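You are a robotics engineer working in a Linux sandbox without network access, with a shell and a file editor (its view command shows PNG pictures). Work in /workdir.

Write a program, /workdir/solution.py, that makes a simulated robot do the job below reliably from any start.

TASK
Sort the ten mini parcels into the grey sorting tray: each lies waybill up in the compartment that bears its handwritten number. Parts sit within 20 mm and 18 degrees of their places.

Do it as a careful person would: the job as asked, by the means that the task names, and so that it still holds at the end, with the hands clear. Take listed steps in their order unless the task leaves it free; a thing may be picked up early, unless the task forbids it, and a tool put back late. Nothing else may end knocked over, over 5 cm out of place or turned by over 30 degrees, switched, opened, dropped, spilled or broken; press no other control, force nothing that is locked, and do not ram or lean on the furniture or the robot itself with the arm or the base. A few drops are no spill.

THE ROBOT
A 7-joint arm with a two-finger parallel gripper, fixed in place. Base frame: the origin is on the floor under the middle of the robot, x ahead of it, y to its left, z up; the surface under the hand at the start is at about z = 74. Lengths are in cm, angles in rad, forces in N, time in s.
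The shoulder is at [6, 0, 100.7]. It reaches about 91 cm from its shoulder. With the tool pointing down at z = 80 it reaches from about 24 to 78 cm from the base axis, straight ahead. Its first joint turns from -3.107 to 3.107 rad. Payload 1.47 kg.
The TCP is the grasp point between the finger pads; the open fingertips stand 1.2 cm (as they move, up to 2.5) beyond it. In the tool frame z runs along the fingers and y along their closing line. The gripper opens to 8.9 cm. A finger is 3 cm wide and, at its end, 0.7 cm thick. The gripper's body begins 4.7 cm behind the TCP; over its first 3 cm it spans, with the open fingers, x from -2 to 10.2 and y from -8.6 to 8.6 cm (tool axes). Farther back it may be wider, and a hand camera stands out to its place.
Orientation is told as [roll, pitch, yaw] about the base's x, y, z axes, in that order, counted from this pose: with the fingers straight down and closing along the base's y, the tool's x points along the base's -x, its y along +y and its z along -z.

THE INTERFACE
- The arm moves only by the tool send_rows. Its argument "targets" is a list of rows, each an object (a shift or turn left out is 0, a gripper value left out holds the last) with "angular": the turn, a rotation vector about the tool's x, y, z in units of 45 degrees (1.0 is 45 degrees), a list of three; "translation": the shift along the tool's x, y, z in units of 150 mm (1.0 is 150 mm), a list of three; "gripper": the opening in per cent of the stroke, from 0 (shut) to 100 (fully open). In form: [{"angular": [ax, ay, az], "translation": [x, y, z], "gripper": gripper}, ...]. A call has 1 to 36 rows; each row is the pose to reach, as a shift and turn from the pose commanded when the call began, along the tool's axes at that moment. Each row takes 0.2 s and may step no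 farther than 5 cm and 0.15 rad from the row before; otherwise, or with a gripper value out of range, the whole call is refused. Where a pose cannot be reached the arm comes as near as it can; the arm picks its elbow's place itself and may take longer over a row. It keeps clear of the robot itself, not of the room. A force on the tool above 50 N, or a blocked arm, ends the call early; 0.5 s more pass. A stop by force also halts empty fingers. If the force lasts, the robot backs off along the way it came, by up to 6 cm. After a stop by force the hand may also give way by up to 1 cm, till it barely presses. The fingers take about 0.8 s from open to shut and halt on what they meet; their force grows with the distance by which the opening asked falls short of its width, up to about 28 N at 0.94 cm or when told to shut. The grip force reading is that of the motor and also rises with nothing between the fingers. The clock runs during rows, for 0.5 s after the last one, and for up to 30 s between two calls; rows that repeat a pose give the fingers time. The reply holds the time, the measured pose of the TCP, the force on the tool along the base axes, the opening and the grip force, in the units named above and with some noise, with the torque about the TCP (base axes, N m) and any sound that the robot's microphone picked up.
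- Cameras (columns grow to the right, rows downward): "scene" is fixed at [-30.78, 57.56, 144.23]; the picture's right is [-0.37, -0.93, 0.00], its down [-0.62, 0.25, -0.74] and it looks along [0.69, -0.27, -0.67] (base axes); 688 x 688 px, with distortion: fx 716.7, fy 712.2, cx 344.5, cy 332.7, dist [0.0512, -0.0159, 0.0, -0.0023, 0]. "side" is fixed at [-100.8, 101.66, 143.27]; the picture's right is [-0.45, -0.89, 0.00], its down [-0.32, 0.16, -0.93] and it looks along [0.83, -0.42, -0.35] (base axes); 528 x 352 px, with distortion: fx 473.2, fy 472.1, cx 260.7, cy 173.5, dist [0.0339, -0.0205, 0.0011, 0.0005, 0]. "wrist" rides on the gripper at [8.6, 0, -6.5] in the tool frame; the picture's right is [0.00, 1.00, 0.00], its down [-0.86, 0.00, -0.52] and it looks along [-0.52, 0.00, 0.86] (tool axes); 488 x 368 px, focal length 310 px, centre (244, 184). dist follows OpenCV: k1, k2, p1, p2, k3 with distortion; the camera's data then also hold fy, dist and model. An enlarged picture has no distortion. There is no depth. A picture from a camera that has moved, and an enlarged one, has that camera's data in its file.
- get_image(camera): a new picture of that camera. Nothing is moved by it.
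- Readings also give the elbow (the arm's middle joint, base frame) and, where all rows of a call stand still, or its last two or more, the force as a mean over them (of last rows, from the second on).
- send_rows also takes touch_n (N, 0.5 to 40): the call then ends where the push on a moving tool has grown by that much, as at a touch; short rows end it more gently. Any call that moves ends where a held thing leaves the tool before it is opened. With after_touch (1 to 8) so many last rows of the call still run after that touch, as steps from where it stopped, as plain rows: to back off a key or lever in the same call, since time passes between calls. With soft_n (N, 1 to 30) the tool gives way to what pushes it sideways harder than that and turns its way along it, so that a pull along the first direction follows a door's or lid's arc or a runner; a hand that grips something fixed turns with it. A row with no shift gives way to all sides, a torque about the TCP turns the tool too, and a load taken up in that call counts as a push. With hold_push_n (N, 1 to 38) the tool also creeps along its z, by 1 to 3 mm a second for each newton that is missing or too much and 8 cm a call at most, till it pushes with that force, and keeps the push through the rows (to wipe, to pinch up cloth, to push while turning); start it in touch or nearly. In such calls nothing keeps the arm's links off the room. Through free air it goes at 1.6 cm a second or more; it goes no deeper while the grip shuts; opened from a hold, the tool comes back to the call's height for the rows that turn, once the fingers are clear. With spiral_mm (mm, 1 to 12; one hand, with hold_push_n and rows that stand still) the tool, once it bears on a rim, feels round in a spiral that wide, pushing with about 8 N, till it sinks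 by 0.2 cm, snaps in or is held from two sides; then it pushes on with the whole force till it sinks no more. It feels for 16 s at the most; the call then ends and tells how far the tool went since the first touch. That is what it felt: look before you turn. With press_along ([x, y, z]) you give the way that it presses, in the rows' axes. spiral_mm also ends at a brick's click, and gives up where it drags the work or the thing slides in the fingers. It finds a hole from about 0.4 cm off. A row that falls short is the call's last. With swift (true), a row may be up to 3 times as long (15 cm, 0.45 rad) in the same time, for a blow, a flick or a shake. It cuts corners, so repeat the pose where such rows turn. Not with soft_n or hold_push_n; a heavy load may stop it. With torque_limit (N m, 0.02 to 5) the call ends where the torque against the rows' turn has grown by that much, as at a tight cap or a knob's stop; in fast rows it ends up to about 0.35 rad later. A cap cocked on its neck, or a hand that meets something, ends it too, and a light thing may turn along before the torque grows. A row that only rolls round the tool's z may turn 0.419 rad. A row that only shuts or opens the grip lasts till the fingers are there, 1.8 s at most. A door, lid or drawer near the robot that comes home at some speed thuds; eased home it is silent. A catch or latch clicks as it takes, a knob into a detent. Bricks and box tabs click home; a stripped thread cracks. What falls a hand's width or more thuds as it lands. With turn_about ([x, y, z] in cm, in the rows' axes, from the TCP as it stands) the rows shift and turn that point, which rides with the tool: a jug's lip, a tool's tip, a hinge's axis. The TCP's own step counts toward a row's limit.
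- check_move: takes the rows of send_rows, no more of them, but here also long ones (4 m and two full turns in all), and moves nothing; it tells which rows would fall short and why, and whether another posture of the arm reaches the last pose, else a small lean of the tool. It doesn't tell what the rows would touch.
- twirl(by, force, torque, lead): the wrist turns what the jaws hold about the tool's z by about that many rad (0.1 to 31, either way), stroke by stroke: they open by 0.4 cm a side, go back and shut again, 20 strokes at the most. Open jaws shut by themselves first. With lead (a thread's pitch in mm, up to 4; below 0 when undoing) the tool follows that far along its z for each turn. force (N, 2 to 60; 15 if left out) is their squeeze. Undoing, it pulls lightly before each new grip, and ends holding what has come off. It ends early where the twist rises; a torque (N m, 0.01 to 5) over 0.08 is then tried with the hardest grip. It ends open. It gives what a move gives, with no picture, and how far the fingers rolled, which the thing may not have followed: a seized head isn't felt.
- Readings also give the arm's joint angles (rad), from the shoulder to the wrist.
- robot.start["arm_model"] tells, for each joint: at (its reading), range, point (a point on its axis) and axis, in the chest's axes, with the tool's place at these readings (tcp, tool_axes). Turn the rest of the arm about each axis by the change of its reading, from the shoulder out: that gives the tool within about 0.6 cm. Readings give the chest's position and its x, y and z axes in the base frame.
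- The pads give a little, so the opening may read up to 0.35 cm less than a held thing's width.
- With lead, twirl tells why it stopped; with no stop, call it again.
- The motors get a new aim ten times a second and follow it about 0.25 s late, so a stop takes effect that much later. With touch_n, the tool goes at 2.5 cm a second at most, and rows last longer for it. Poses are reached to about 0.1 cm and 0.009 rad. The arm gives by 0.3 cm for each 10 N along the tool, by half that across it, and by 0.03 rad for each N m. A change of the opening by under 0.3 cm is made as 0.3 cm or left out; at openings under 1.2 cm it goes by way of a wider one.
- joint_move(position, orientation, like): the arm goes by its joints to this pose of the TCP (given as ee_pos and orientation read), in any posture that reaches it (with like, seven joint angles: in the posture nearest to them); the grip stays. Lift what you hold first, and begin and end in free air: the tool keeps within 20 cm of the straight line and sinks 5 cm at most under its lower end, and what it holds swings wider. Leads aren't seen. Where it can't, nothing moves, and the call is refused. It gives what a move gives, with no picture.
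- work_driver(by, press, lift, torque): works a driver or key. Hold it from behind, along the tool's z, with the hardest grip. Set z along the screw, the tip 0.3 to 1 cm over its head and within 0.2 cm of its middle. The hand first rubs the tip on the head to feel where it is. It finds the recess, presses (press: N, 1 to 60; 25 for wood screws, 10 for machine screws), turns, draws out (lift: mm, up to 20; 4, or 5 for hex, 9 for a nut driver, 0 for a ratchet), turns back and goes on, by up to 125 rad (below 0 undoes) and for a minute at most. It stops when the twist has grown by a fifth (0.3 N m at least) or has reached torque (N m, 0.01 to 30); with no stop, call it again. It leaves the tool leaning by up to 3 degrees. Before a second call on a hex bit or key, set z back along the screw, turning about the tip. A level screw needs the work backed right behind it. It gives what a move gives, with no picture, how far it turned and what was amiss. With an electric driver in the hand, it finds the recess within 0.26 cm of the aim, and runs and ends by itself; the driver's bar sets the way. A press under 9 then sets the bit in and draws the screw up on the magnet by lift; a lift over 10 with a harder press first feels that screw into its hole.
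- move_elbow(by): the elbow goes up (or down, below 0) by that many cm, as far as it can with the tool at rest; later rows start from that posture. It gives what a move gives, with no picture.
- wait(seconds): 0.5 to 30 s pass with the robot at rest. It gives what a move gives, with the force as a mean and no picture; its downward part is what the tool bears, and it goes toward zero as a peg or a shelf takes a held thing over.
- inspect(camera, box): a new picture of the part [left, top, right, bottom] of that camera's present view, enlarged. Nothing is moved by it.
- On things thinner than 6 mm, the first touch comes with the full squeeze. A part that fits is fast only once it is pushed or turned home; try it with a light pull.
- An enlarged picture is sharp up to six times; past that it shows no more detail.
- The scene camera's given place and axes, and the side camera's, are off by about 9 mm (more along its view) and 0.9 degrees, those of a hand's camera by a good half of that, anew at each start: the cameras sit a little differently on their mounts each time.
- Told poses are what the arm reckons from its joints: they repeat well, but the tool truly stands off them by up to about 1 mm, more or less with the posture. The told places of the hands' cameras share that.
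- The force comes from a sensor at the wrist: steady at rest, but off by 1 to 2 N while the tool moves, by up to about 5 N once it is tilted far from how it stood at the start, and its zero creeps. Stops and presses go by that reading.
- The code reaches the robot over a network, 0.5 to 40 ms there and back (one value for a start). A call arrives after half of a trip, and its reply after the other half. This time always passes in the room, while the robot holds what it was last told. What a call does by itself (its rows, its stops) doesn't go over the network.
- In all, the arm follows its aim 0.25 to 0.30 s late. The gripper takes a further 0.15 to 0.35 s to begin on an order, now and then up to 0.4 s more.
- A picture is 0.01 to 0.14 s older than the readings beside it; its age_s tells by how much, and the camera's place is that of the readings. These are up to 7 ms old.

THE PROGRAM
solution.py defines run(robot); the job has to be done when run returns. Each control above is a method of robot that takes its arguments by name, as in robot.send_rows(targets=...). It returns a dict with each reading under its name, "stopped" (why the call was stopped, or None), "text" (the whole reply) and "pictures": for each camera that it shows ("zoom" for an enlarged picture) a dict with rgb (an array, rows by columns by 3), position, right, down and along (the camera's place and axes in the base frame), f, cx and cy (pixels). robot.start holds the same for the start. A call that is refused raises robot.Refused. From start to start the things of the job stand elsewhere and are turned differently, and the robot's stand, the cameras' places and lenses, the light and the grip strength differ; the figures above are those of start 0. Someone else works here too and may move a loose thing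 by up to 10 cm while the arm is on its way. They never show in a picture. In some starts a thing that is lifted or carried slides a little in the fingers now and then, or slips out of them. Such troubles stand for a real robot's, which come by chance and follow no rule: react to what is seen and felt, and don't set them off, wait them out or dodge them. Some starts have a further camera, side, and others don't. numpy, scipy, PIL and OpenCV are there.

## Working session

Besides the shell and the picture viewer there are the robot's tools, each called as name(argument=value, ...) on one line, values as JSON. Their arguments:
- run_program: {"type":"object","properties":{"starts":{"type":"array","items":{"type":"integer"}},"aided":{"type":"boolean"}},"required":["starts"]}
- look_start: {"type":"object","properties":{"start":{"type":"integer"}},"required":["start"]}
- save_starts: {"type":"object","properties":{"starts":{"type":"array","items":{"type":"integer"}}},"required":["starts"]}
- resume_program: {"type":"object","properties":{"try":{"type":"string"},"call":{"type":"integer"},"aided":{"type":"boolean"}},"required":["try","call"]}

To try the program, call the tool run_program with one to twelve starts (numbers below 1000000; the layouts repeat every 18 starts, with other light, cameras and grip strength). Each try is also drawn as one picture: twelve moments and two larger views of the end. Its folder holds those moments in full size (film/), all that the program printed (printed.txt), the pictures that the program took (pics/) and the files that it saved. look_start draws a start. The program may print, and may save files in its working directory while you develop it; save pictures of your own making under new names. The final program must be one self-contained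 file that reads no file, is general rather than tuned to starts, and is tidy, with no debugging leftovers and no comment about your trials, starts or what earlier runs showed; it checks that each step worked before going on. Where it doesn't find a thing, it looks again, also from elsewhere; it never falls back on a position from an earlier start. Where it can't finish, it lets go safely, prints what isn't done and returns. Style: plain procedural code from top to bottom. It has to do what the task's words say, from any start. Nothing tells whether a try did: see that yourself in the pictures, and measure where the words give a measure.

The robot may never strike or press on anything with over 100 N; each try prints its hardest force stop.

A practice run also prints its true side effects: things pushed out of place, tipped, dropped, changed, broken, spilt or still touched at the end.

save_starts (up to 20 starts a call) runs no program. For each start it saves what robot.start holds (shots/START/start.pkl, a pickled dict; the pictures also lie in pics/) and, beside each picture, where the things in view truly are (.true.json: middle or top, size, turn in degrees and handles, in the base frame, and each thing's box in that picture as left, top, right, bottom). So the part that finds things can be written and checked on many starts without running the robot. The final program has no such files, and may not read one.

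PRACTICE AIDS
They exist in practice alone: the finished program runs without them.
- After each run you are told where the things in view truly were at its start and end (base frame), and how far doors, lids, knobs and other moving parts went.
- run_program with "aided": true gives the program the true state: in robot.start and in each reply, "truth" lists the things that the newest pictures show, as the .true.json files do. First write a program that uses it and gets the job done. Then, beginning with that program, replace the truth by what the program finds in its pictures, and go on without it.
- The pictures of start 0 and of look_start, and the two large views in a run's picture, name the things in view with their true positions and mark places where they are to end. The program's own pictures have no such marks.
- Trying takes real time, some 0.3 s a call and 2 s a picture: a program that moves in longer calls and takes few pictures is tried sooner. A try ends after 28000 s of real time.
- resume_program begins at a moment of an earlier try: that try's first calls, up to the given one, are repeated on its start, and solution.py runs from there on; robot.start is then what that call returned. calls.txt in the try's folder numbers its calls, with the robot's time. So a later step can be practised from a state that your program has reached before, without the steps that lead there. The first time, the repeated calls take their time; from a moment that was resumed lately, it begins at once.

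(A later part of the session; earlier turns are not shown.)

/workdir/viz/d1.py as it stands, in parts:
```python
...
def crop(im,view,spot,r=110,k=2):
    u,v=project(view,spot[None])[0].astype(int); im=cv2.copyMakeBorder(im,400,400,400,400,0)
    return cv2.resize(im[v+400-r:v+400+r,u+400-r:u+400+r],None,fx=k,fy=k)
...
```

```bash
cd /workdir && cat dev/p7_plan.py
```

```text
# ---------------------------------------------------------------- planning a pick and a place

HOVER = 9.0                               # the hand starts and ends a grasp this far back
SAG, DEEP_SAG = 1.3, 4.5                  # how far a held parcel may hang lower than is known
UPRIGHT = np.radians([-30, -20, -10, 0, 10, 20, 30])        # leans of the hand to carry a parcel
SLANTED = np.radians([-60, -50, -40, -30, 30, 40, 50, 60])  # and to give it a quarter turn


def setbacks(s, parcel):
    """How often a step went wrong with a parcel at this place."""
    return sum(np.linalg.norm(spot - parcel.pose[:3, 3]) < 3 for spot in s.setbacks)


def backed(tools, distance):
    return tools @ frame(origin=-distance * UP)


def withdrawn(tools, distance):
    """Tool poses drawn upward out of a grasp, with the pads kept in their planes."""
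    y = tools[..., :3, 1]
    return frame(origin=distance * unit(UP - y[..., 2:] * y)) @ tools


def tilt_cost(upward):
    """The cost of a tool's lean from the vertical, from the upward part of its z."""
    lean = np.arccos(np.clip(-upward, -1, 1))
    return np.where(lean < 1.12, 0.8 * lean + lean ** 2, np.inf)


def grasp_poses(size, pose, axis, sign, lean, roll, offset, depth):
    """Tool poses that close along an axis of a parcel. The tool leans about that axis and rolls
    about its own x; it aims offset along the parcel, with the fingertips depth into it."""
    y = sign[:, None] * pose[:3, axis]
    z = unit(y[:, 2:] * y - UP)
    axes = np.stack([np.cross(y, z), y, z], 2) @ turn(lean[:, None] * [0, 1, 0])
    aim, back = offset[:, None] * [1.0, 0, 0], -axes[:, :, 2] @ pose[:3, :3]
    entry = ((size / 2 - np.sign(back) * aim) / (np.abs(back) + 1e-9)).min(1)
    pads = frame(axes, placed(pose, aim + back * (entry - depth / 2)[:, None]))
    tip = (depth / 2 - fingertip(size[axis]))[:, None] * UP
    return pads @ frame(turn(roll[:, None] * [1, 0, 0])) @ frame(origin=tip)


def grasp_options(s, parcel, leans, others):
    """The grasps of a parcel, with these leans, that are within reach and clear of other things."""
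    boxes, options = others + [parcel], []
    rolls = np.radians([0, -5, 5, -10, 10, -16, 16, -23, 23])
    offsets, depths = (0, -1.2, 1.2, -2.4, 2.4), (3.4, 2.8, 2.3, 1.9, 1.6, 1.3)
    sag = SAG if on_table(s, parcel) else DEEP_SAG
    grid = itertools.product((-1, 1), leans, rolls, offsets, depths)
    sign, lean, roll, offset, depth = np.transpose(list(grid))
    for axis, (spare, extra) in itertools.product((1, 2), ((2.2, 0), (3.3, 0.3), (1.0, 1.0))):
        if abs(parcel.pose[2, axis]) > 0.72:
            continue
        opening = min(parcel.size[axis] + spare, STROKE)
        tools = grasp_poses(parcel.size, parcel.pose, axis, sign, lean, roll, offset, depth)
        room = hand_clearance(s, tools, opening, boxes)
        cost = (extra + 0.3 * np.abs(offset) - 2 * np.log(depth) + 8 * np.abs(roll)
                + tilt_cost(tools[:, 2, 2]) + 0.6 * (lean < -0.3) - np.minimum(room, 0.7))
        bite = depth - parcel.size[axis] / 2 * np.tan(np.abs(roll))     # of the higher finger
        good = np.flatnonzero((room > 0.2) & (bite > 0.4) & np.isfinite(cost))
        for gap, distance, near in ((opening, 3, boxes), (opening, HOVER, boxes),
                                    (parcel.size[axis], 0, others)):
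            good = good[hand_clearance(s, backed(tools[good], distance), gap, near) > 0.2]
        which, joints = postures(s.arm, tools[good])
        if not len(which):
            continue
        which = good[which]
        hover, reached = solve(s.arm, joints, backed(tools[which], HOVER), 5)
        reached &= (strain(s.arm, hover) < 2.5) & (arm_clearance(s, joints, boxes) > 1.5)
        reached &= arm_clearance(s, hover, boxes) > 1.5
        holds = np.linalg.inv(tools) @ parcel.pose
        total = cost[which] + strain(s.arm, joints)
        options += [Record(tool=tools[k], joints=joints[n], hover=hover[n], hold=holds[k],
                           cost=total[n], width=parcel.size[axis], opening=opening, sag=sag,
                           kind=(axis, sign[k], lean[k], depth[k], joints[n, 6] > 0))
                    for n, k in enumerate(which) if reached[n]]
    cheapest = {}
    for option in sorted(options, key=lambda option: option.cost):
        cheapest.setdefault(option.kind, option)
    for option in cheapest.values():
        option.cost += s.chance.uniform(0, 0.7 * setbacks(s, parcel))
    return list(cheapest.values())


def tray_goals(s, parcel):
    """Poses in which to let a parcel go in its compartment: flat, or tipped about a long edge
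    to keep the hand off a wall."""
    floor, (_, width, height) = compartments(s)[parcel.place], parcel.size
    slack = max((COMPARTMENT[0] - TRAY_SHEET - width) / 2 - 0.3, 0)
    rolls = np.radians([0, 7, -7, 12, -12, 17, -17, 21, -21, 25, -25])
    shifts, lifts, goals = (0, -0.5, 0.5, -1, 1), (0, 0.4, 0.9), []
    for way, roll, shift, lift in itertools.product((0, np.pi), rolls, shifts, lifts):
        edge = np.array([0, -np.sign(roll) * width / 2, 0])
        pose = (floor @ frame(turn([roll, 0, 0]), edge + [0, shift * min(slack, 0.6), lift])
                @ frame(turn(way * UP), height / 2 * UP - edge))
        goals.append((pose, 10 * abs(roll) + 0.5 * abs(shift) + 1.5 * lift))
    return Record(poses=np.array([g[0] for g in goals]), costs=np.array([g[1] for g in goals]),
                  in_tray=True)


def table_goals(s, parcel, ups):
    """Free places on the table for a parcel with one of these of its axes upward, from which
    its next step can be taken."""
    boxes, poses, costs = obstacles(s, parcel), [], []
    length, depth, _ = s.table.size
    spots = table_grid(s, 0, 3.5).reshape(-1, 3)
    x, y, _ = local(s.table.pose, spots).T
    room = np.min([box_distance(box, spots + UP) for box in boxes]
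                  + [length / 2 - np.abs(x) - 3, depth / 2 - np.abs(y) - 3], 0)
    reach = np.linalg.norm(spots[:, :2] - s.arm.points[0, :2], axis=1)
    worth = (0.02 * np.linalg.norm(spots - parcel.pose[:3, 3], axis=1) - 0.2 * np.minimum(room, 11)
             + 0.06 * np.maximum(np.abs(reach - 48) - 8, 0))
    best = [k for k in np.argsort(worth) if room[k] > 4][:36]
    for up in ups:
        side = np.roll(np.abs(up), 1)
        rest = np.array([side, np.cross(up, side), up], float)
        axes = turn(np.arange(12)[:, None] * np.pi / 6 * UP) @ s.table.pose[:3, :3] @ rest
        middles = spots[best] + half_height(rest, parcel.size) * UP
        found = frame(axes, middles[:, None]).reshape(-1, 4, 4)
        free = room_clearance(s, raised_skin(found, parcel.size), 0, boxes) > 1.5
        ready = np.zeros(len(found), bool)
        for axis, hold in next_holds(parcel.size, rest):
            tools = found @ hold
            open_gap = parcel.size[axis] + 2.2
            good = np.flatnonzero(free & ~ready & (hand_clearance(s, tools, open_gap, boxes) > 0.5)
                                  & (hand_clearance(s, backed(tools, HOVER), open_gap, boxes) > 2))
            which, joints = postures(s.arm, tools[good])
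            if len(which):
                hover, reached = solve(s.arm, joints, backed(tools[good[which]], HOVER), 5)
                reached &= np.maximum(strain(s.arm, joints), strain(s.arm, hover)) < 1
                reached &= arm_clearance(s, joints, boxes) > 2.5
                reached &= arm_clearance(s, hover, boxes) > 2.5
                ready[good[which[reached]]] = True
        poses.append(found[free])
        costs.append((np.repeat(worth[best], 12) + 4 * ~ready)[free])
    return Record(poses=np.concatenate(poses), costs=np.concatenate(costs), in_tray=False)


def skin(size):
    """Points all over a box."""
    shares = itertools.product(np.linspace(-0.5, 0.5, 5), (-0.5, 0, 0.5), (-0.5, 0.5))
    return np.array(list(shares)) * size


def raised_skin(poses, size):
    """The points of boxes that rest on the table, lifted to the height of the tray's rim."""
    points = placed(poses, skin(size))
    points[..., 2] = np.maximum(points[..., 2], points[..., 2].min(initial=1e3) + TRAY_SIZE[2])
    return points


def next_holds(size, rest):
    """Closing axes and tool poses, in a parcel's frame, that would serve its next step."""
    up = rest[2]
    if up[2] > 0.5:
        axis, sign, lean = 1, [-1, 1], [0, 0]
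    elif abs(up[0]) > 0.5:
        axis, sign, lean = 1, [-1, -1, 1, 1], [-0.7, 0.9, -0.7, 0.9]
    else:
        axis, sign, lean = 1 if abs(up[2]) > 0.5 else 2, [-1, 1], [0.8, 0.8]
    none = np.zeros(len(sign))
    tools = grasp_poses(size, frame(rest), axis, np.array(sign), np.array(lean, float), none, none,
                        none + 2.4)
    holds = np.linalg.inv(frame(rest)) @ tools
    return [(axis, hold) for hold in holds if abs(up[0]) < 0.5 or hold[2, 2] < 0]


def find_route(s, parcel, grasp, goal):
    """Tool poses that carry a held parcel from where it is to above a goal pose of the tool: as
    low, as short and as little over other things as will do. None if there is no such way."""
    boxes, share = obstacles(s, parcel), np.linspace(0, 1, 41)
    ends = np.array([grasp.tool, goal])
    start, end = ends @ grasp.hold
    first, last = Rotation.from_matrix(ends[:, :3, :3] @ TOOL_DOWN).as_euler("ZXY")
    change = wrapped(last - first)
    bearings = np.arctan2(*(ends[:, :2, 3] - s.arm.points[0, :2]).T[::-1])
    swings = [swing for swing in change[0] + 2 * np.pi * np.array([-1, 0, 1])
              if abs(grasp.joints[6] + wrapped(np.diff(bearings)[0]) - swing) < 3.9]
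    vias = np.vstack([(start + end)[:3, 3] / 2, table_grid(s, 0, 8)[1:, 1:].reshape(-1, 3)])
    timings = [(2 * share, share),
               (np.interp(share, [0, 0.33, 0.67, 1], [0, 1, 1, 2]), np.clip(3 * share - 1, 0, 1))]
    bottoms = [pose[2, 3] - half_height(pose, parcel.size) - s.floor for pose in (start, end)]
    lowest = max(bottoms[1] + 1.5, min(bottoms[0] - 1, 10), grasp.sag + 1)
    levels = [level for level in (3.0, 4.3, 7.6, 11.0, 16.0) if level > lowest]
    ways = []
    for via, (along, turned) in itertools.product(vias, timings):
        line = np.transpose([np.interp(along, [0, 1, 2], [start[k, 3], via[k], end[k, 3]])
                             for k in (0, 1)])
        points = np.c_[line, 0 * share + s.floor + 1]
        x, y, _ = local(s.table.pose, points).T
        edge = np.minimum(y + s.table.size[1] / 2, s.table.size[0] / 2 - np.abs(x))
        over = sum(box_distance(box, points) < 3 for box in boxes)
        steps = np.linalg.norm(np.diff(line, axis=0), axis=1)
        risk = 0.02 + 0.04 * over + 0.05 * np.maximum(8 - edge, 0)
        cost = steps @ risk[1:] + 0.1 * (turned[1] == 0)
        ways += [(cost + 0.2 * level + 0.1 * abs(swing), line, turned, level, swing)
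                 for level in levels for swing in swings]
    ways.sort(key=lambda way: way[0])
    lifted = placed(raised(ends @ grasp.hold, 3), skin(parcel.size))
    tight = np.minimum(hand_clearance(s, ends, grasp.width, boxes),
                       room_clearance(s, lifted, 0, [])) - 0.15
    needed = np.minimum(np.minimum(tight[0] + 8 * share, tight[1] + 8 * (1 - share)), 0.9)
    for k in range(0, min(len(ways), 600), 30):
        costs, lines, turned, level, swing = (np.array(part) for part in zip(*ways[k:k + 30]))
        angles = first + turned[..., None] * np.c_[swing, np.tile(change[1:], (len(swing), 1))][:, None]
        axes = Rotation.from_euler("ZXY", angles.reshape(-1, 3)).as_matrix() @ TOOL_DOWN
        axes = axes.reshape(len(swing), -1, 3, 3) @ grasp.hold[:3, :3]
        heights = s.floor + level[:, None] + half_height(axes, parcel.size)
        carried = frame(axes, np.dstack([lines, heights]))
        paths = carried @ np.linalg.inv(grasp.hold)
        sagged = placed(raised(carried, -grasp.sag), skin(parcel.size))
        room = np.minimum(hand_clearance(s, paths, grasp.width, boxes),
                          room_clearance(s, sagged, 0, boxes))
        clear = (room >= needed).all(1)
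        if not clear.any():
            continue
        paths, worst = paths[clear], 0
        joints = np.tile(grasp.joints, (len(paths), 1))
        for tools in [*paths.transpose(1, 0, 2, 3), np.tile(goal, (len(paths), 1, 1))]:
            joints, reached = solve(s.arm, joints, tools, 3)
            reached &= arm_clearance(s, joints, boxes) > 1
            worst = np.maximum(worst, np.where(reached, strain(s.arm, joints), np.inf))
        if worst.min() < 2.7:
            return paths[np.argmin(costs[clear] + np.where(worst < 2.7, worst, np.inf))]
    return None


def plan_carry(s, parcel, grasps, goals):
    """The best of the grasps and goals that go together, with the route between; or None."""
    if not grasps or not len(goals.poses):
        return None
    boxes = obstacles(s, parcel)
    tools = goals.poses[None] @ np.linalg.inv([grasp.hold for grasp in grasps])[:, None]
    swing = 1 - np.einsum("gi,gki->gk", [grasp.tool[:3, 1] for grasp in grasps], tools[..., :3, 1])
    costs = (np.array([grasp.cost for grasp in grasps])[:, None] + goals.costs
             + tilt_cost(tools[..., 2, 2]) + 0.15 * swing)
    order = np.argsort(costs, axis=None)[:min(np.isfinite(costs).sum(), 20000)]
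    spare, margin = (0.3, 0.08) if goals.in_tray else (1.6, 0.4)
    tried = []
    for batch in np.array_split(order, len(order) // 500 + 1):
        g, k = np.unravel_index(batch, costs.shape)
        room = np.zeros(len(g))
        for width in {grasp.width for grasp in grasps}:
            same = np.array([grasps[n].width == width for n in g], bool)
            room[same] = hand_clearance(s, tools[g, k][same], width + spare, boxes)
        good = np.flatnonzero(room > margin)
        which, joints = postures(s.arm, tools[g, k][good])
        if not len(which):
            continue
        which = good[which]
        total = costs[g, k][which] + strain(s.arm, joints) - 2 * np.minimum(room[which], 0.5)
        above, reached = solve(s.arm, joints, withdrawn(tools[g, k][which], HOVER), 5)
        tight = np.minimum(arm_clearance(s, joints, boxes), arm_clearance(s, above, boxes)) < 1.5
        total[tight | ~reached] = np.inf
        for n in np.argsort(total)[:np.isfinite(total).sum()]:
            grasp, tool = grasps[g[which[n]]], tools[g[which[n]], k[which[n]]]
            if any(apart(grasp.tool, a)[1] < 0.15 and apart(tool, b)[1] < 0.15 and apart(tool, b)[0] < 8
                   and abs(grasp.joints[6] - roll) < 1 for a, b, roll in tried):
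                continue
            route = find_route(s, parcel, grasp, tool)
            if route is not None:
                return Record(grasp=grasp, goals=goals, goal=goals.poses[k[which[n]]], route=route)
            tried.append((grasp.tool, tool, grasp.joints[6]))
            if len(tried) == 10:
                return None
    return None


def drags_on_table(s, parcel, tips):
    """Tool poses just over a parcel's top, each lot with a shift over the table: first the shifts
    after which the parcel can be taken, then the longest."""
    boxes = obstacles(s, parcel)
    headings = turn(np.arange(12)[:, None] * np.pi / 6 * UP) @ s.table.pose[:3, 0]
    moves = np.concatenate([length * headings for length in (1.5, 3, 5, 9, 15, 24)])
    slid = frame(origin=np.linspace(0, 1, 9)[:, None, None] * moves) @ parcel.pose
    room = room_clearance(s, raised_skin(slid, parcel.size), 0, boxes)
    usable = (room > min(room[0, 0] - 0.2, 0.3)).all(0)
    usable &= local(s.table.pose, slid[-1, :, :3, 3])[:, 1] > 5 - s.table.size[1] / 2
    costs = 0.2 * np.linalg.norm(moves, axis=1) - room[-1]
    costs += s.chance.uniform(0, 0.3 * setbacks(s, parcel), len(costs))
    order = [k for k in np.argsort(costs) if usable[k]]
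    freeing = (k for k in order
               if len(grasp_options(s, make_box(slid[-1, k], parcel.size), UPRIGHT, boxes)) > 5)
    top = parcel.pose[:3, 3] + (half_height(parcel.pose, parcel.size) + 0.5) * UP
    for k in itertools.chain(freeing, order[::-1]):
        way = unit(moves[k])
        behind = (parcel.size / 2 / (np.abs(way @ parcel.pose[:3, :3]) + 1e-9)).min() - 0.8
        yield frame(origin=top - behind * way) @ tips, moves[k]


def pushes_in_tray(s, parcel, tips):
    """Tool poses beside a parcel that is caught on the tray's walls, the lowest lot first, each
    with the shift that lets the parcel sink in between them."""
    offsets = (compartments(s) - parcel.pose)[:, :3, 3] * [1, 1, 0]
    offset = offsets[np.linalg.norm(offsets, axis=1).argmin()]
    if not 0.4 < np.linalg.norm(offset) < 4:
        return
    behind = np.arange(9, 2, -0.15)[:, None] * -unit(offset)
    for height in np.arange(s.floor + TRAY_SIZE[2] + 0.5, corners(parcel)[:, 2].max() - 0.5, 0.5):
        tools = frame(origin=[*parcel.pose[:2, 3], height] + behind)[:, None] @ tips
        balls = hand_balls(0)
        room = (box_distance(parcel, placed(tools, balls[:, :3])) - balls[:, 3]).min(-1)
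        nearest = np.argmax(room < 0.3, axis=0) - 1
        yield tools[nearest, np.arange(len(tips))][nearest >= 0], offset + 0.6 * unit(offset)


def plan_slide(s, parcel):
    """How the shut fingertips can slide a parcel out of a tight place; None if they can't."""
    boxes = obstacles(s, parcel)
    headings = turn(np.arange(12)[:, None] * np.pi / 6 * UP) @ s.table.pose[:3, :3]
    leans = turn(np.concatenate([lean * headings[:, :, 0] for lean in (0.1, 0.35, 0.5, 0.65, 0.8)]))
    tips = backed(frame((leans[:, None] @ headings @ TOOL_DOWN).reshape(-1, 3, 3)), fingertip(0))
    for tools, move in (drags_on_table if on_table(s, parcel) else pushes_in_tray)(s, parcel, tips):
        shifts = frame(origin=np.linspace(0, 1, 9)[:, None] * move)
        stops = np.array([raised(tools, 6), *shifts[:, None] @ tools, shifts[-1] @ raised(tools, 6)])
        good = np.flatnonzero((hand_clearance(s, stops, 0, boxes) > 0.3).all(0))
        which, hover = postures(s.arm, stops[0, good])
        if not len(which):
            continue
        joints, which = hover, good[which]
        total = tilt_cost(tools[which, 2, 2]) + strain(s.arm, hover)
        for stop in stops[:, which]:
            joints, reached = solve(s.arm, joints, stop, 5)
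            reached &= (arm_clearance(s, joints, boxes) > 1.5) & (strain(s.arm, joints) < 2.5)
            total[~reached] = np.inf
        best = total.argmin()
        if np.isfinite(total[best]):
            return Record(hover=hover[best], tool=tools[which[best]], shift=shifts[-1])
    return None


def upward_axis(pose):
    """The axis of a box that points most nearly up, in its own frame."""
    axis = np.argmax(np.abs(pose[2, :3]))
    return np.eye(3)[axis] * np.sign(pose[2, axis])


def plan_step(s, parcel):
    """A parcel's next step from the table: into the tray if its waybill is up, from its end onto
    its back, and from any other side onto its end. Failing that, to a free place as it lies."""
    def attempt(leans, goals):
        return plan_carry(s, parcel, grasp_options(s, parcel, leans, obstacles(s, parcel)), goals)

    up, plan = upward_axis(parcel.pose), None
    if on_table(s, parcel) and up[2] < 0.5:
        ups = [UP] if abs(up[0]) > 0.5 else [[1, 0, 0], [-1, 0, 0]]
        plan = attempt(SLANTED, table_goals(s, parcel, ups))
    elif on_table(s, parcel) and parcel.place is not None and compartment_is_free(s, parcel):
        plan = attempt(UPRIGHT, tray_goals(s, parcel))
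    return plan or attempt(UPRIGHT, table_goals(s, parcel, [up]))


def compartment_is_free(s, parcel):
    space = make_box(raised(compartments(s)[parcel.place], 4), [11, 6, 8])
    return all(box_distance(space, placed(other.pose, skin(other.size))).min() > 0
               for other in s.parcels if other is not parcel)
```

run_program(starts=[24,25,26,29,30,31,32,33,34,35,36,37])

```text
start 24: the program ran to its end; ended at 828 s after 584 calls; force stops 0; side effects: none; picture: runs/026_start24/film.png
truly, at the start (base frame, cm): 
truly, at the end (base frame, cm): sorting tray middle [51.4, 3.5, 74.9], turned -83.0 degrees; mini parcel middle [43.9, 17.3, 76.4], turned -84.0 degrees; mini parcel middle [47.2, -11.4, 76.2], turned 96.0 degrees; mini parcel middle [57.3, 4.1, 76.7], turned -83.0 degrees; mini parcel middle [45.6, 2.8, 76.5], turned -84.0 degrees; mini parcel middle [58.8, -10.1, 76.1], turned -84.0 degrees; mini parcel middle [55.6, 18.4, 76.3], turned 96.0 degrees; mini parcel middle [56.5, 11.2, 76.6], turned 96.0 degrees; mini parcel middle [44.9, 10.0, 76.8], turned -82.0 degrees; mini parcel middle [58.1, -3.0, 76.4], turned 95.0 degrees; mini parcel middle [46.5, -4.3, 76.1], turned 97.0 degrees
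Trying again: a parcel slipped out of the fingers.
Trying again: a parcel slipped out of the fingers.
All ten parcels lie waybill up in their compartments.

start 25: the program ran to its end; ended at 796 s after 560 calls; force stops 0; side effects: none; picture: runs/026_start25/film.png
truly, at the start (base frame, cm): 
truly, at the end (base frame, cm): sorting tray middle [45.9, 5.4, 74.9], turned -86.0 degrees; mini parcel middle [38.9, 19.5, 76.4], turned -87.0 degrees; mini parcel middle [41.0, -9.3, 76.2], turned -86.0 degrees; mini parcel middle [52.0, 5.9, 76.7], turned -87.0 degrees; mini parcel middle [40.0, 5.0, 76.5], turned -86.0 degrees; mini parcel middle [53.0, -8.5, 76.1], turned 94.0 degrees; mini parcel middle [50.7, 20.2, 76.3], turned -87.0 degrees; mini parcel middle [51.4, 13.1, 76.6], turned 93.0 degrees; mini parcel middle [39.4, 12.1, 76.8], turned 94.0 degrees; mini parcel middle [52.3, -1.3, 76.4], turned 92.0 degrees; mini parcel middle [40.5, -2.1, 76.1], turned 94.0 degrees
Trying again: a parcel was not where the fingers went for it.
All ten parcels lie waybill up in their compartments.

start 26: the program ran to its end; ended at 725 s after 523 calls; force stops 0; side effects: none; picture: runs/026_start26/film.png
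truly, at the start (base frame, cm): 
truly, at the end (base frame, cm): sorting tray middle [43.5, -8.2, 74.9], turned -98.0 degrees; mini parcel middle [39.7, 6.9, 76.4], turned -98.0 degrees; mini parcel middle [35.7, -21.6, 76.2], turned 82.0 degrees; mini parcel middle [49.5, -9.0, 76.7], turned -98.0 degrees; mini parcel middle [37.8, -7.5, 76.5], turned -97.0 degrees; mini parcel middle [47.7, -23.3, 76.1], turned 82.0 degrees; mini parcel middle [51.5, 5.2, 76.3], turned -98.0 degrees; mini parcel middle [50.4, -1.9, 76.6], turned -99.0 degrees; mini parcel middle [38.6, -0.2, 76.8], turned 82.0 degrees; mini parcel middle [48.5, -16.2, 76.4], turned -99.0 degrees; mini parcel middle [36.6, -14.5, 76.1], turned -97.0 degrees
All ten parcels lie waybill up in their compartments.

start 29: the program ran to its end; ended at 810 s after 564 calls; force stops 0; side effects: none; picture: runs/026_start29/film.png
truly, at the start (base frame, cm): 
truly, at the end (base frame, cm): sorting tray middle [37.3, 39.7, 74.9], turned -35.0 degrees; mini parcel middle [22.1, 43.4, 76.4], turned -36.0 degrees; mini parcel middle [45.7, 26.7, 76.2], turned -35.0 degrees; mini parcel middle [40.9, 44.7, 76.7], turned 144.0 degrees; mini parcel middle [34.0, 35.1, 76.5], turned 145.0 degrees; mini parcel middle [52.6, 36.3, 76.1], turned 145.0 degrees; mini parcel middle [29.1, 53.0, 76.3], turned -36.0 degrees; mini parcel middle [34.9, 48.7, 76.6], turned 144.0 degrees; mini parcel middle [28.1, 39.1, 76.8], turned -35.0 degrees; mini parcel middle [46.7, 40.4, 76.4], turned -36.0 degrees; mini parcel middle [39.6, 30.6, 76.1], turned -35.0 degrees
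Trying again: a parcel was not where the fingers went for it.
Trying again: a parcel slipped out of the fingers.
All ten parcels lie waybill up in their compartments.

start 30: the program ran to its end; ended at 780 s after 543 calls; force stops 0; side effects: none; picture: runs/026_start30/film.png
truly, at the start (base frame, cm): 
truly, at the end (base frame, cm): sorting tray middle [47.6, -10.5, 74.9], turned -89.0 degrees; mini parcel middle [41.5, 3.9, 76.4], turned 91.0 degrees; mini parcel middle [41.9, -25.0, 76.2], turned 91.0 degrees; mini parcel middle [53.4, -10.4, 76.7], turned -88.0 degrees; mini parcel middle [41.7, -10.6, 76.5], turned 91.0 degrees; mini parcel middle [53.8, -24.8, 76.1], turned 91.0 degrees; mini parcel middle [53.2, 4.1, 76.3], turned -89.0 degrees; mini parcel middle [53.4, -3.1, 76.6], turned 91.0 degrees; mini parcel middle [41.5, -3.4, 76.8], turned 92.0 degrees; mini parcel middle [53.5, -17.5, 76.4], turned -91.0 degrees; mini parcel middle [42.0, -17.7, 76.1], turned 92.0 degrees
All ten parcels lie waybill up in their compartments.

start 31: the program ran to its end; ended at 750 s after 537 calls; force stops 0; side effects: none; picture: runs/026_start31/film.png
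truly, at the start (base frame, cm): 
truly, at the end (base frame, cm): sorting tray middle [47.8, 2.9, 74.9], turned -85.0 degrees; mini parcel middle [40.6, 16.7, 76.4], turned -85.0 degrees; mini parcel middle [43.1, -12.0, 76.2], turned -84.0 degrees; mini parcel middle [53.9, 3.5, 76.7], turned -84.0 degrees; mini parcel middle [42.0, 2.4, 76.5], turned 95.0 degrees; mini parcel middle [55.0, -10.9, 76.1], turned 96.0 degrees; mini parcel middle [52.1, 17.7, 76.3], turned 95.0 degrees; mini parcel middle [53.1, 10.7, 76.6], turned 94.0 degrees; mini parcel middle [41.2, 9.5, 76.8], turned -84.0 degrees; mini parcel middle [54.5, -3.8, 76.4], turned -86.0 degrees; mini parcel middle [42.7, -4.9, 76.1], turned -84.0 degrees
All ten parcels lie waybill up in their compartments.

start 32: the program ran to its end; ended at 733 s after 517 calls; force stops 0; side effects: none; picture: runs/026_start32/film.png
truly, at the start (base frame, cm): sorting tray middle [45.3, 40.6, 74.9], turned -48.0 degrees; mini parcel middle [20.1, 52.6, 76.0], turned 120.0 degrees; mini parcel middle [14.0, 58.4, 76.5], turned 131.0 degrees; mini parcel middle [31.7, 60.0, 76.3], turned -54.0 degrees; mini parcel middle [29.6, 70.2, 76.1], turned 130.0 degrees; mini parcel middle [14.9, 72.5, 75.7], turned -11.0 degrees; mini parcel middle [51.0, 14.6, 75.9], turned -55.0 degrees; mini parcel middle [58.2, 5.9, 76.2], turned 145.0 degrees; mini parcel middle [61.5, 21.7, 76.4], turned 140.0 degrees; mini parcel middle [72.5, 20.3, 76.5], turned 157.0 degrees; mini parcel middle [73.0, 4.2, 75.7], turned -93.0 degrees
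truly, at the end (base frame, cm): sorting tray middle [45.3, 40.6, 74.9], turned -48.0 degrees; mini parcel middle [31.2, 47.5, 76.4], turned 133.0 degrees; mini parcel middle [50.7, 26.0, 76.2], turned -48.0 degrees; mini parcel middle [49.7, 44.6, 76.7], turned -48.0 degrees; mini parcel middle [40.9, 36.6, 76.5], turned -48.0 degrees; mini parcel middle [59.3, 33.9, 76.1], turned -48.0 degrees; mini parcel middle [39.8, 55.1, 76.3], turned -49.0 degrees; mini parcel middle [44.7, 49.8, 76.6], turned 132.0 degrees; mini parcel middle [36.1, 42.0, 76.8], turned 133.0 degrees; mini parcel middle [54.4, 39.1, 76.4], turned -49.0 degrees; mini parcel middle [45.8, 31.4, 76.1], turned 132.0 degrees
All ten parcels lie waybill up in their compartments.

start 33: the program ran to its end; ended at 764 s after 544 calls; force stops 0; side effects: none; picture: runs/026_start33/film.png
truly, at the start (base frame, cm): 
truly, at the end (base frame, cm): sorting tray middle [42.0, 28.2, 74.9], turned -42.0 degrees; mini parcel middle [27.2, 33.6, 76.4], turned -42.0 degrees; mini parcel middle [48.6, 14.2, 76.2], turned -43.0 degrees; mini parcel middle [46.0, 32.6, 76.7], turned 138.0 degrees; mini parcel middle [38.1, 24.0, 76.5], turned -43.0 degrees; mini parcel middle [56.4, 22.9, 76.1], turned -43.0 degrees; mini parcel middle [35.5, 42.4, 76.3], turned -43.0 degrees; mini parcel middle [40.7, 37.4, 76.6], turned 137.0 degrees; mini parcel middle [32.7, 28.8, 76.8], turned -41.0 degrees; mini parcel middle [51.3, 27.7, 76.4], turned -44.0 degrees; mini parcel middle [43.3, 19.0, 76.1], turned -43.0 degrees
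Trying again: a parcel was not where the fingers went for it.
All ten parcels lie waybill up in their compartments.

start 34: the program ran to its end; ended at 726 s after 507 calls; force stops 0; side effects: none; picture: runs/026_start34/film.png
truly, at the start (base frame, cm): 
truly, at the end (base frame, cm): sorting tray middle [50.3, -9.8, 74.9], turned -89.0 degrees; mini parcel middle [44.0, 4.4, 76.4], turned 91.0 degrees; mini parcel middle [44.6, -24.5, 76.2], turned 91.0 degrees; mini parcel middle [56.2, -9.7, 76.7], turned -89.0 degrees; mini parcel middle [44.5, -10.1, 76.5], turned 92.0 degrees; mini parcel middle [56.5, -24.2, 76.1], turned 91.0 degrees; mini parcel middle [55.7, 4.6, 76.3], turned 91.0 degrees; mini parcel middle [56.1, -2.5, 76.6], turned 91.0 degrees; mini parcel middle [44.2, -2.9, 76.8], turned -88.0 degrees; mini parcel middle [56.2, -17.0, 76.4], turned -90.0 degrees; mini parcel middle [44.5, -17.2, 76.1], turned 91.0 degrees
All ten parcels lie waybill up in their compartments.

start 35: the program ran to its end; ended at 828 s after 588 calls; force stops 0; side effects: none; picture: runs/026_start35/film.png
truly, at the start (base frame, cm): 
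truly, at the end (base frame, cm): sorting tray middle [45.8, -6.7, 74.9], turned -88.0 degrees; mini parcel middle [39.4, 7.7, 76.4], turned -88.0 degrees; mini parcel middle [40.0, -21.3, 76.2], turned 92.0 degrees; mini parcel middle [51.8, -6.5, 76.7], turned -88.0 degrees; mini parcel middle [39.9, -6.9, 76.5], turned 92.0 degrees; mini parcel middle [52.3, -20.9, 76.1], turned -88.0 degrees; mini parcel middle [51.4, 7.9, 76.3], turned -89.0 degrees; mini parcel middle [51.4, 0.6, 76.6], turned 91.0 degrees; mini parcel middle [39.6, 0.3, 76.8], turned 93.0 degrees; mini parcel middle [51.8, -13.8, 76.4], turned 90.0 degrees; mini parcel middle [40.0, -14.1, 76.1], turned 92.0 degrees
Trying again: a parcel slipped out of the fingers.
Trying again: a parcel slipped out of the fingers.
Trying again: a parcel slipped out of the fingers.
All ten parcels lie waybill up in their compartments.

start 36: the program ran to its end; ended at 783 s after 558 calls; force stops 0; side effects: none; picture: runs/026_start36/film.png
truly, at the start (base frame, cm): 
truly, at the end (base frame, cm): sorting tray middle [47.7, 26.9, 74.9], turned -43.0 degrees; mini parcel middle [33.0, 32.6, 76.4], turned -44.0 degrees; mini parcel middle [54.0, 12.7, 76.2], turned 136.0 degrees; mini parcel middle [51.8, 31.3, 76.7], turned -43.0 degrees; mini parcel middle [43.7, 22.7, 76.5], turned -44.0 degrees; mini parcel middle [62.0, 21.0, 76.1], turned -43.0 degrees; mini parcel middle [41.4, 41.3, 76.3], turned 136.0 degrees; mini parcel middle [46.5, 36.1, 76.6], turned 136.0 degrees; mini parcel middle [38.4, 27.6, 76.8], turned -43.0 degrees; mini parcel middle [57.1, 26.4, 76.4], turned -44.0 degrees; mini parcel middle [48.8, 17.6, 76.1], turned 136.0 degrees
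Trying again: a parcel slipped out of the fingers.
All ten parcels lie waybill up in their compartments.

start 37: the program ran to its end; ended at 755 s after 546 calls; force stops 0; side effects: none; picture: runs/026_start37/film.png
truly, at the start (base frame, cm): 
truly, at the end (base frame, cm): sorting tray middle [33.8, 33.7, 74.9], turned -40.0 degrees; mini parcel middle [18.9, 38.6, 76.4], turned -40.0 degrees; mini parcel middle [40.9, 19.9, 76.2], turned -40.0 degrees; mini parcel middle [37.7, 38.2, 76.7], turned 139.0 degrees; mini parcel middle [30.0, 29.2, 76.5], turned -40.0 degrees; mini parcel middle [48.7, 29.1, 76.1], turned 140.0 degrees; mini parcel middle [26.7, 47.6, 76.3], turned -41.0 degrees; mini parcel middle [32.1, 42.8, 76.6], turned 139.0 degrees; mini parcel middle [24.5, 33.8, 76.8], turned -40.0 degrees; mini parcel middle [43.2, 33.6, 76.4], turned 138.0 degrees; mini parcel middle [35.5, 24.5, 76.1], turned -39.0 degrees
Trying again: a parcel was not where the fingers went for it.
All ten parcels lie waybill up in their compartments.
```

```bash
cd /workdir && ls runs/026_start24 runs/026_start24/film | head -40; cat > /tmp/ends.txt <<'EOF'
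24 51.4 3.5 -83|43.9 17.3 76.4 -84|47.2 -11.4 76.2 96|57.3 4.1 76.7 -83|45.6 2.8 76.5 -84|58.8 -10.1 76.1 -84|55.6 18.4 76.3 96|56.5 11.2 76.6 96|44.9 10.0 76.8 -82|58.1 -3.0 76.4 95|46.5 -4.3 76.1 97
25 45.9 5.4 -86|38.9 19.5 76.4 -87|41.0 -9.3 76.2 -86|52.0 5.9 76.7 -87|40.0 5.0 76.5 -86|53.0 -8.5 76.1 94|50.7 20.2 76.3 -87|51.4 13.1 76.6 93|39.4 12.1 76.8 94|52.3 -1.3 76.4 92|40.5 -2.1 76.1 94
26 43.5 -8.2 -98|39.7 6.9 76.4 -98|35.7 -21.6 76.2 82|49.5 -9.0 76.7 -98|37.8 -7.5 76.5 -97|47.7 -23.3 76.1 82|51.5 5.2 76.3 -98|50.4 -1.9 76.6 -99|38.6 -0.2 76.8 82|48.5 -16.2 76.4 -99|36.6 -14.5 76.1 -97
29 37.3 39.7 -35|22.1 43.4 76.4 -36|45.7 26.7 76.2 -35|40.9 44.7 76.7 144|34.0 35.1 76.5 145|52.6 36.3 76.1 145|29.1 53.0 76.3 -36|34.9 48.7 76.6 144|28.1 39.1 76.8 -35|46.7 40.4 76.4 -36|39.6 30.6 76.1 -35
30 47.6 -10.5 -89|41.5 3.9 76.4 91|41.9 -25.0 76.2 91|53.4 -10.4 76.7 -88|41.7 -10.6 76.5 91|53.8 -24.8 76.1 91|53.2 4.1 76.3 -89|53.4 -3.1 76.6 91|41.5 -3.4 76.8 92|53.5 -17.5 76.4 -91|42.0 -17.7 76.1 92
31 47.8 2.9 -85|40.6 16.7 76.4 -85|43.1 -12.0 76.2 -84|53.9 3.5 76.7 -84|42.0 2.4 76.5 95|55.0 -10.9 76.1 96|52.1 17.7 76.3 95|53.1 10.7 76.6 94|41.2 9.5 76.8 -84|54.5 -3.8 76.4 -86|42.7 -4.9 76.1 -84
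32 45.3 40.6 -48|31.2 47.5 76.4 133|50.7 26.0 76.2 -48|49.7 44.6 76.7 -48|40.9 36.6 76.5 -48|59.3 33.9 76.1 -48|39.8 55.1 76.3 -49|44.7 49.8 76.6 132|36.1 42.0 76.8 133|54.4 39.1 76.4 -49|45.8 31.4 76.1 132
33 42.0 28.2 -42|27.2 33.6 76.4 -42|48.6 14.2 76.2 -43|46.0 32.6 76.7 138|38.1 24.0 76.5 -43|56.4 22.9 76.1 -43|35.5 42.4 76.3 -43|40.7 37.4 76.6 137|32.7 28.8 76.8 -41|51.3 27.7 76.4 -44|43.3 19.0 76.1 -43
34 50.3 -9.8 -89|44.0 4.4 76.4 91|44.6 -24.5 76.2 91|56.2 -9.7 76.7 -89|44.5 -10.1 76.5 92|56.5 -24.2 76.1 91|55.7 4.6 76.3 91|56.1 -2.5 76.6 91|44.2 -2.9 76.8 -88|56.2 -17.0 76.4 -90|44.5 -17.2 76.1 91
35 45.8 -6.7 -88|39.4 7.7 76.4 -88|40.0 -21.3 76.2 92|51.8 -6.5 76.7 -88|39.9 -6.9 76.5 92|52.3 -20.9 76.1 -88|51.4 7.9 76.3 -89|51.4 0.6 76.6 91|39.6 0.3 76.8 93|51.8 -13.8 76.4 90|40.0 -14.1 76.1 92
36 47.7 26.9 -43|33.0 32.6 76.4 -44|54.0 12.7 76.2 136|51.8 31.3 76.7 -43|43.7 22.7 76.5 -44|62.0 21.0 76.1 -43|41.4 41.3 76.3 136|46.5 36.1 76.6 136|38.4 27.6 76.8 -43|57.1 26.4 76.4 -44|48.8 17.6 76.1 136
37 33.8 33.7 -40|18.9 38.6 76.4 -40|40.9 19.9 76.2 -40|37.7 38.2 76.7 139|30.0 29.2 76.5 -40|48.7 29.1 76.1 140|26.7 47.6 76.3 -41|32.1 42.8 76.6 139|24.5 33.8 76.8 -40|43.2 33.6 76.4 138|35.5 24.5 76.1 -39
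EOF
cat > viz/ends.py <<'EOF'
import numpy as np,sys
order=[58,85,27,70,52,16,21,63,35,76]; Z=[76.4,76.2,76.7,76.5,76.1,76.3,76.6,76.8,76.4,76.1]
lab=[16,21,27,35,52,58,63,70,76,85]
for l in open(sys.argv[1]):
    p=[list(map(float,x.split())) for x in l.split('|')]
    st,x,y,a=p[0]; c,s=np.cos(np.radians(a)),np.sin(np.radians(a)); R=np.array([[c,-s],[s,c]])
    d=[];an=[];dz=[]
    for n,z,q in zip(order,Z,p[1:]):
        k=lab.index(n); m=np.array([(k%5-2)*7.2,(0.5-k//5)*11.9])
        d.append(np.linalg.norm((np.array(q[:2])-[x,y])@R-m)); an.append(abs((q[3]-a+90)%180-90)); dz.append(abs(q[2]-z))
    print(int(st),'max offset %.1f mm, angle %.0f deg, height %.1f mm'%(10*max(d),max(an),10*max(dz)))
EOF
python3 viz/ends.py /tmp/ends.txt
python3 - <<'EOF'
from PIL import Image
import glob
fs=sorted(glob.glob('/workdir/runs/026_start*/film.png'))
W=Image.new('RGB',(530*3,400*4))
for i,f in enumerate(fs):
    im=Image.open(f); W.paste(im.crop((695,600,1225,1000)),(530*(i%3),400*(i//3)))
W.save('/workdir/viz/a.png'); print([f.split('/')[-2] for f in fs], im.size)
EOF
```

```text
runs/026_start24:
calls.txt
film
film.png
pics
printed.txt
solution.py

runs/026_start24/film:
00_0s.png
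01_35s.png
02_63s.png
03_98s.png
04_138s.png
05_198s.png
06_254s.png
07_355s.png
08_500s.png
09_650s.png
10_726s.png
11_828s.png
24 max offset 2.9 mm, angle 2 deg, height 0.0 mm
25 max offset 1.9 mm, angle 2 deg, height 0.0 mm
26 max offset 3.1 mm, angle 1 deg, height 0.0 mm
29 max offset 3.1 mm, angle 1 deg, height 0.0 mm
30 max offset 2.5 mm, angle 2 deg, height 0.0 mm
31 max offset 3.8 mm, angle 1 deg, height 0.0 mm
32 max offset 3.4 mm, angle 1 deg, height 0.0 mm
33 max offset 3.0 mm, angle 2 deg, height 0.0 mm
34 max offset 3.1 mm, angle 1 deg, height 0.0 mm
35 max offset 3.6 mm, angle 2 deg, height 0.0 mm
36 max offset 5.2 mm, angle 1 deg, height 0.0 mm
37 max offset 2.1 mm, angle 2 deg, height 0.0 mm
['026_start24', '026_start25', '026_start26', '026_start29', '026_start30', '026_start31', '026_start32', '026_start33', '026_start34', '026_start35', '026_start36', '026_start37'] (1280, 1000)
```

View /workdir/viz/a.png

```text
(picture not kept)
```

```bash
cd /workdir && cmp solution.py dev/final.py && cmp solution.py runs/026_start24/solution.py && echo same; cat viz/contact.py; head -c 1500 runs/026_start25/calls.txt; echo; sed -n 55,110p runs/026_start25/calls.txt | cut -c1-200
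```

```text
same
import sys,glob,os,cv2,numpy as np,json
d=glob.glob(f'/workdir/runs/{sys.argv[1]}')[0]
calls=[l.split() for l in open(d+'/calls.txt')]
pc=[c for c in calls if c[3] in('get_image','inspect')]
fs=sorted([f for f in glob.glob(d+'/pics/*.png') if not os.path.basename(f).startswith('000')],key=lambda f:int(os.path.basename(f).split('_')[0]))
print(len(pc),len(fs))
lo,hi=map(float,sys.argv[2].split('-')); w=int(sys.argv[3]) if len(sys.argv)>3 else 200
ims=[]
for c,f in zip(pc,fs):
    if lo<=float(c[1])<=hi:
        im=cv2.resize(cv2.imread(f),(w,w*3//4),interpolation=cv2.INTER_AREA); cv2.putText(im,f'c{c[0]} {float(c[1]):.0f}s',(2,12),0,0.42,(0,255,255),1); ims.append(im)
cols=1600//w
while len(ims)%cols: ims.append(ims[0]*0)
cv2.imwrite('/workdir/viz/a.png',np.vstack([np.hstack(ims[i:i+cols]) for i in range(0,len(ims),cols)]))
1 4.2 s joint_move
2 5.2 s wait
3 5.2 s get_image
4 6.3 s joint_move
5 8.6 s joint_move
6 9.7 s joint_move
7 10.7 s wait
8 10.7 s get_image
9 12.0 s joint_move
10 13.0 s wait
11 13.0 s get_image
12 15.3 s joint_move
13 16.3 s wait
14 16.3 s get_image
15 17.8 s joint_move
16 18.8 s wait
17 18.8 s get_image
18 20.9 s joint_move
19 21.9 s wait
20 21.9 s get_image
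21 23.1 s joint_move
22 24.1 s wait
23 24.1 s get_image
24 25.8 s joint_move
25 26.8 s wait
26 26.8 s get_image
27 28.2 s joint_move
28 29.2 s wait
29 29.2 s get_image
30 30.8 s joint_move
31 31.8 s wait
32 31.8 s get_image
33 33.3 s joint_move
34 34.3 s wait
35 34.3 s get_image
36 35.5 s joint_move
37 36.5 s wait
38 36.6 s get_image
39 38.9 s joint_move
40 39.9 s wait
41 39.9 s get_image
42 42.1 s joint_move
43 43.1 s wait
44 43.1 s get_image
45 45.0 s joint_move
46 46.0 s wait
47 46.0 s get_image
48 50.7 s joint_move
49 51.7 s wait
50 51.7 s get_image
51 56.6 s joint_move
52 56.6 s get_image
53 60.2 s joint_move
54 60.2 s get_image
55 62.6 s joint_move
56 62.6 s get_image
57 62.7 s inspect
58 65.4 s send_rows
59 72.0 s joint_move
60 72.0 s get_image
61 73.0 s send_rows
62 76.0 s send_rows
63 76.0 s get_image
64 77.2 s send_rows
65 78.4 s send_rows
66 79.4 s send_rows
67 80.7 s send_rows
68 85.8 s send_rows
69 85.8 s get_image
70 86.7 s send_rows
71 88.8 s send_rows
72 90.7 s send_rows
73 91.9 s send_rows
74 94.0 s send_rows
75 94.0 s get_image
76 95.4 s joint_move
77 97.9 s joint_move
78 99.0 s joint_move
79 100.3 s s
55 62.6 s joint_move
56 62.6 s get_image
57 62.7 s inspect
58 65.4 s send_rows
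59 72.0 s joint_move
60 72.0 s get_image
61 73.0 s send_rows
62 76.0 s send_rows
63 76.0 s get_image
64 77.2 s send_rows
65 78.4 s send_rows
66 79.4 s send_rows
67 80.7 s send_rows
68 85.8 s send_rows
69 85.8 s get_image
70 86.7 s send_rows
71 88.8 s send_rows
72 90.7 s send_rows
73 91.9 s send_rows
74 94.0 s send_rows
75 94.0 s get_image
76 95.4 s joint_move
77 97.9 s joint_move
78 99.0 s joint_move
79 100.3 s send_rows
80 100.4 s get_image
81 102.8 s joint_move
82 102.8 s get_image
83 105.1 s joint_move
84 105.1 s get_image
85 105.2 s inspect
86 107.8 s send_rows
87 113.4 s joint_move
88 113.4 s get_image
89 114.4 s send_rows
90 117.3 s send_rows
91 118.1 s send_rows
92 120.0 s send_rows
93 121.0 s send_rows
94 123.0 s joint_move
95 124.2 s send_rows
96 124.2 s get_image
97 126.6 s joint_move
98 126.7 s get_image
99 128.8 s joint_move
100 128.8 s get_image
101 131.4 s joint_move
102 131.4 s get_image
103 133.3 s joint_move
104 133.3 s get_image
105 136.1 s joint_move
106 136.1 s get_image
107 136.2 s inspect
108 138.5 s send_rows
109 139.8 s joint_move
110 139.8 s get_image
```

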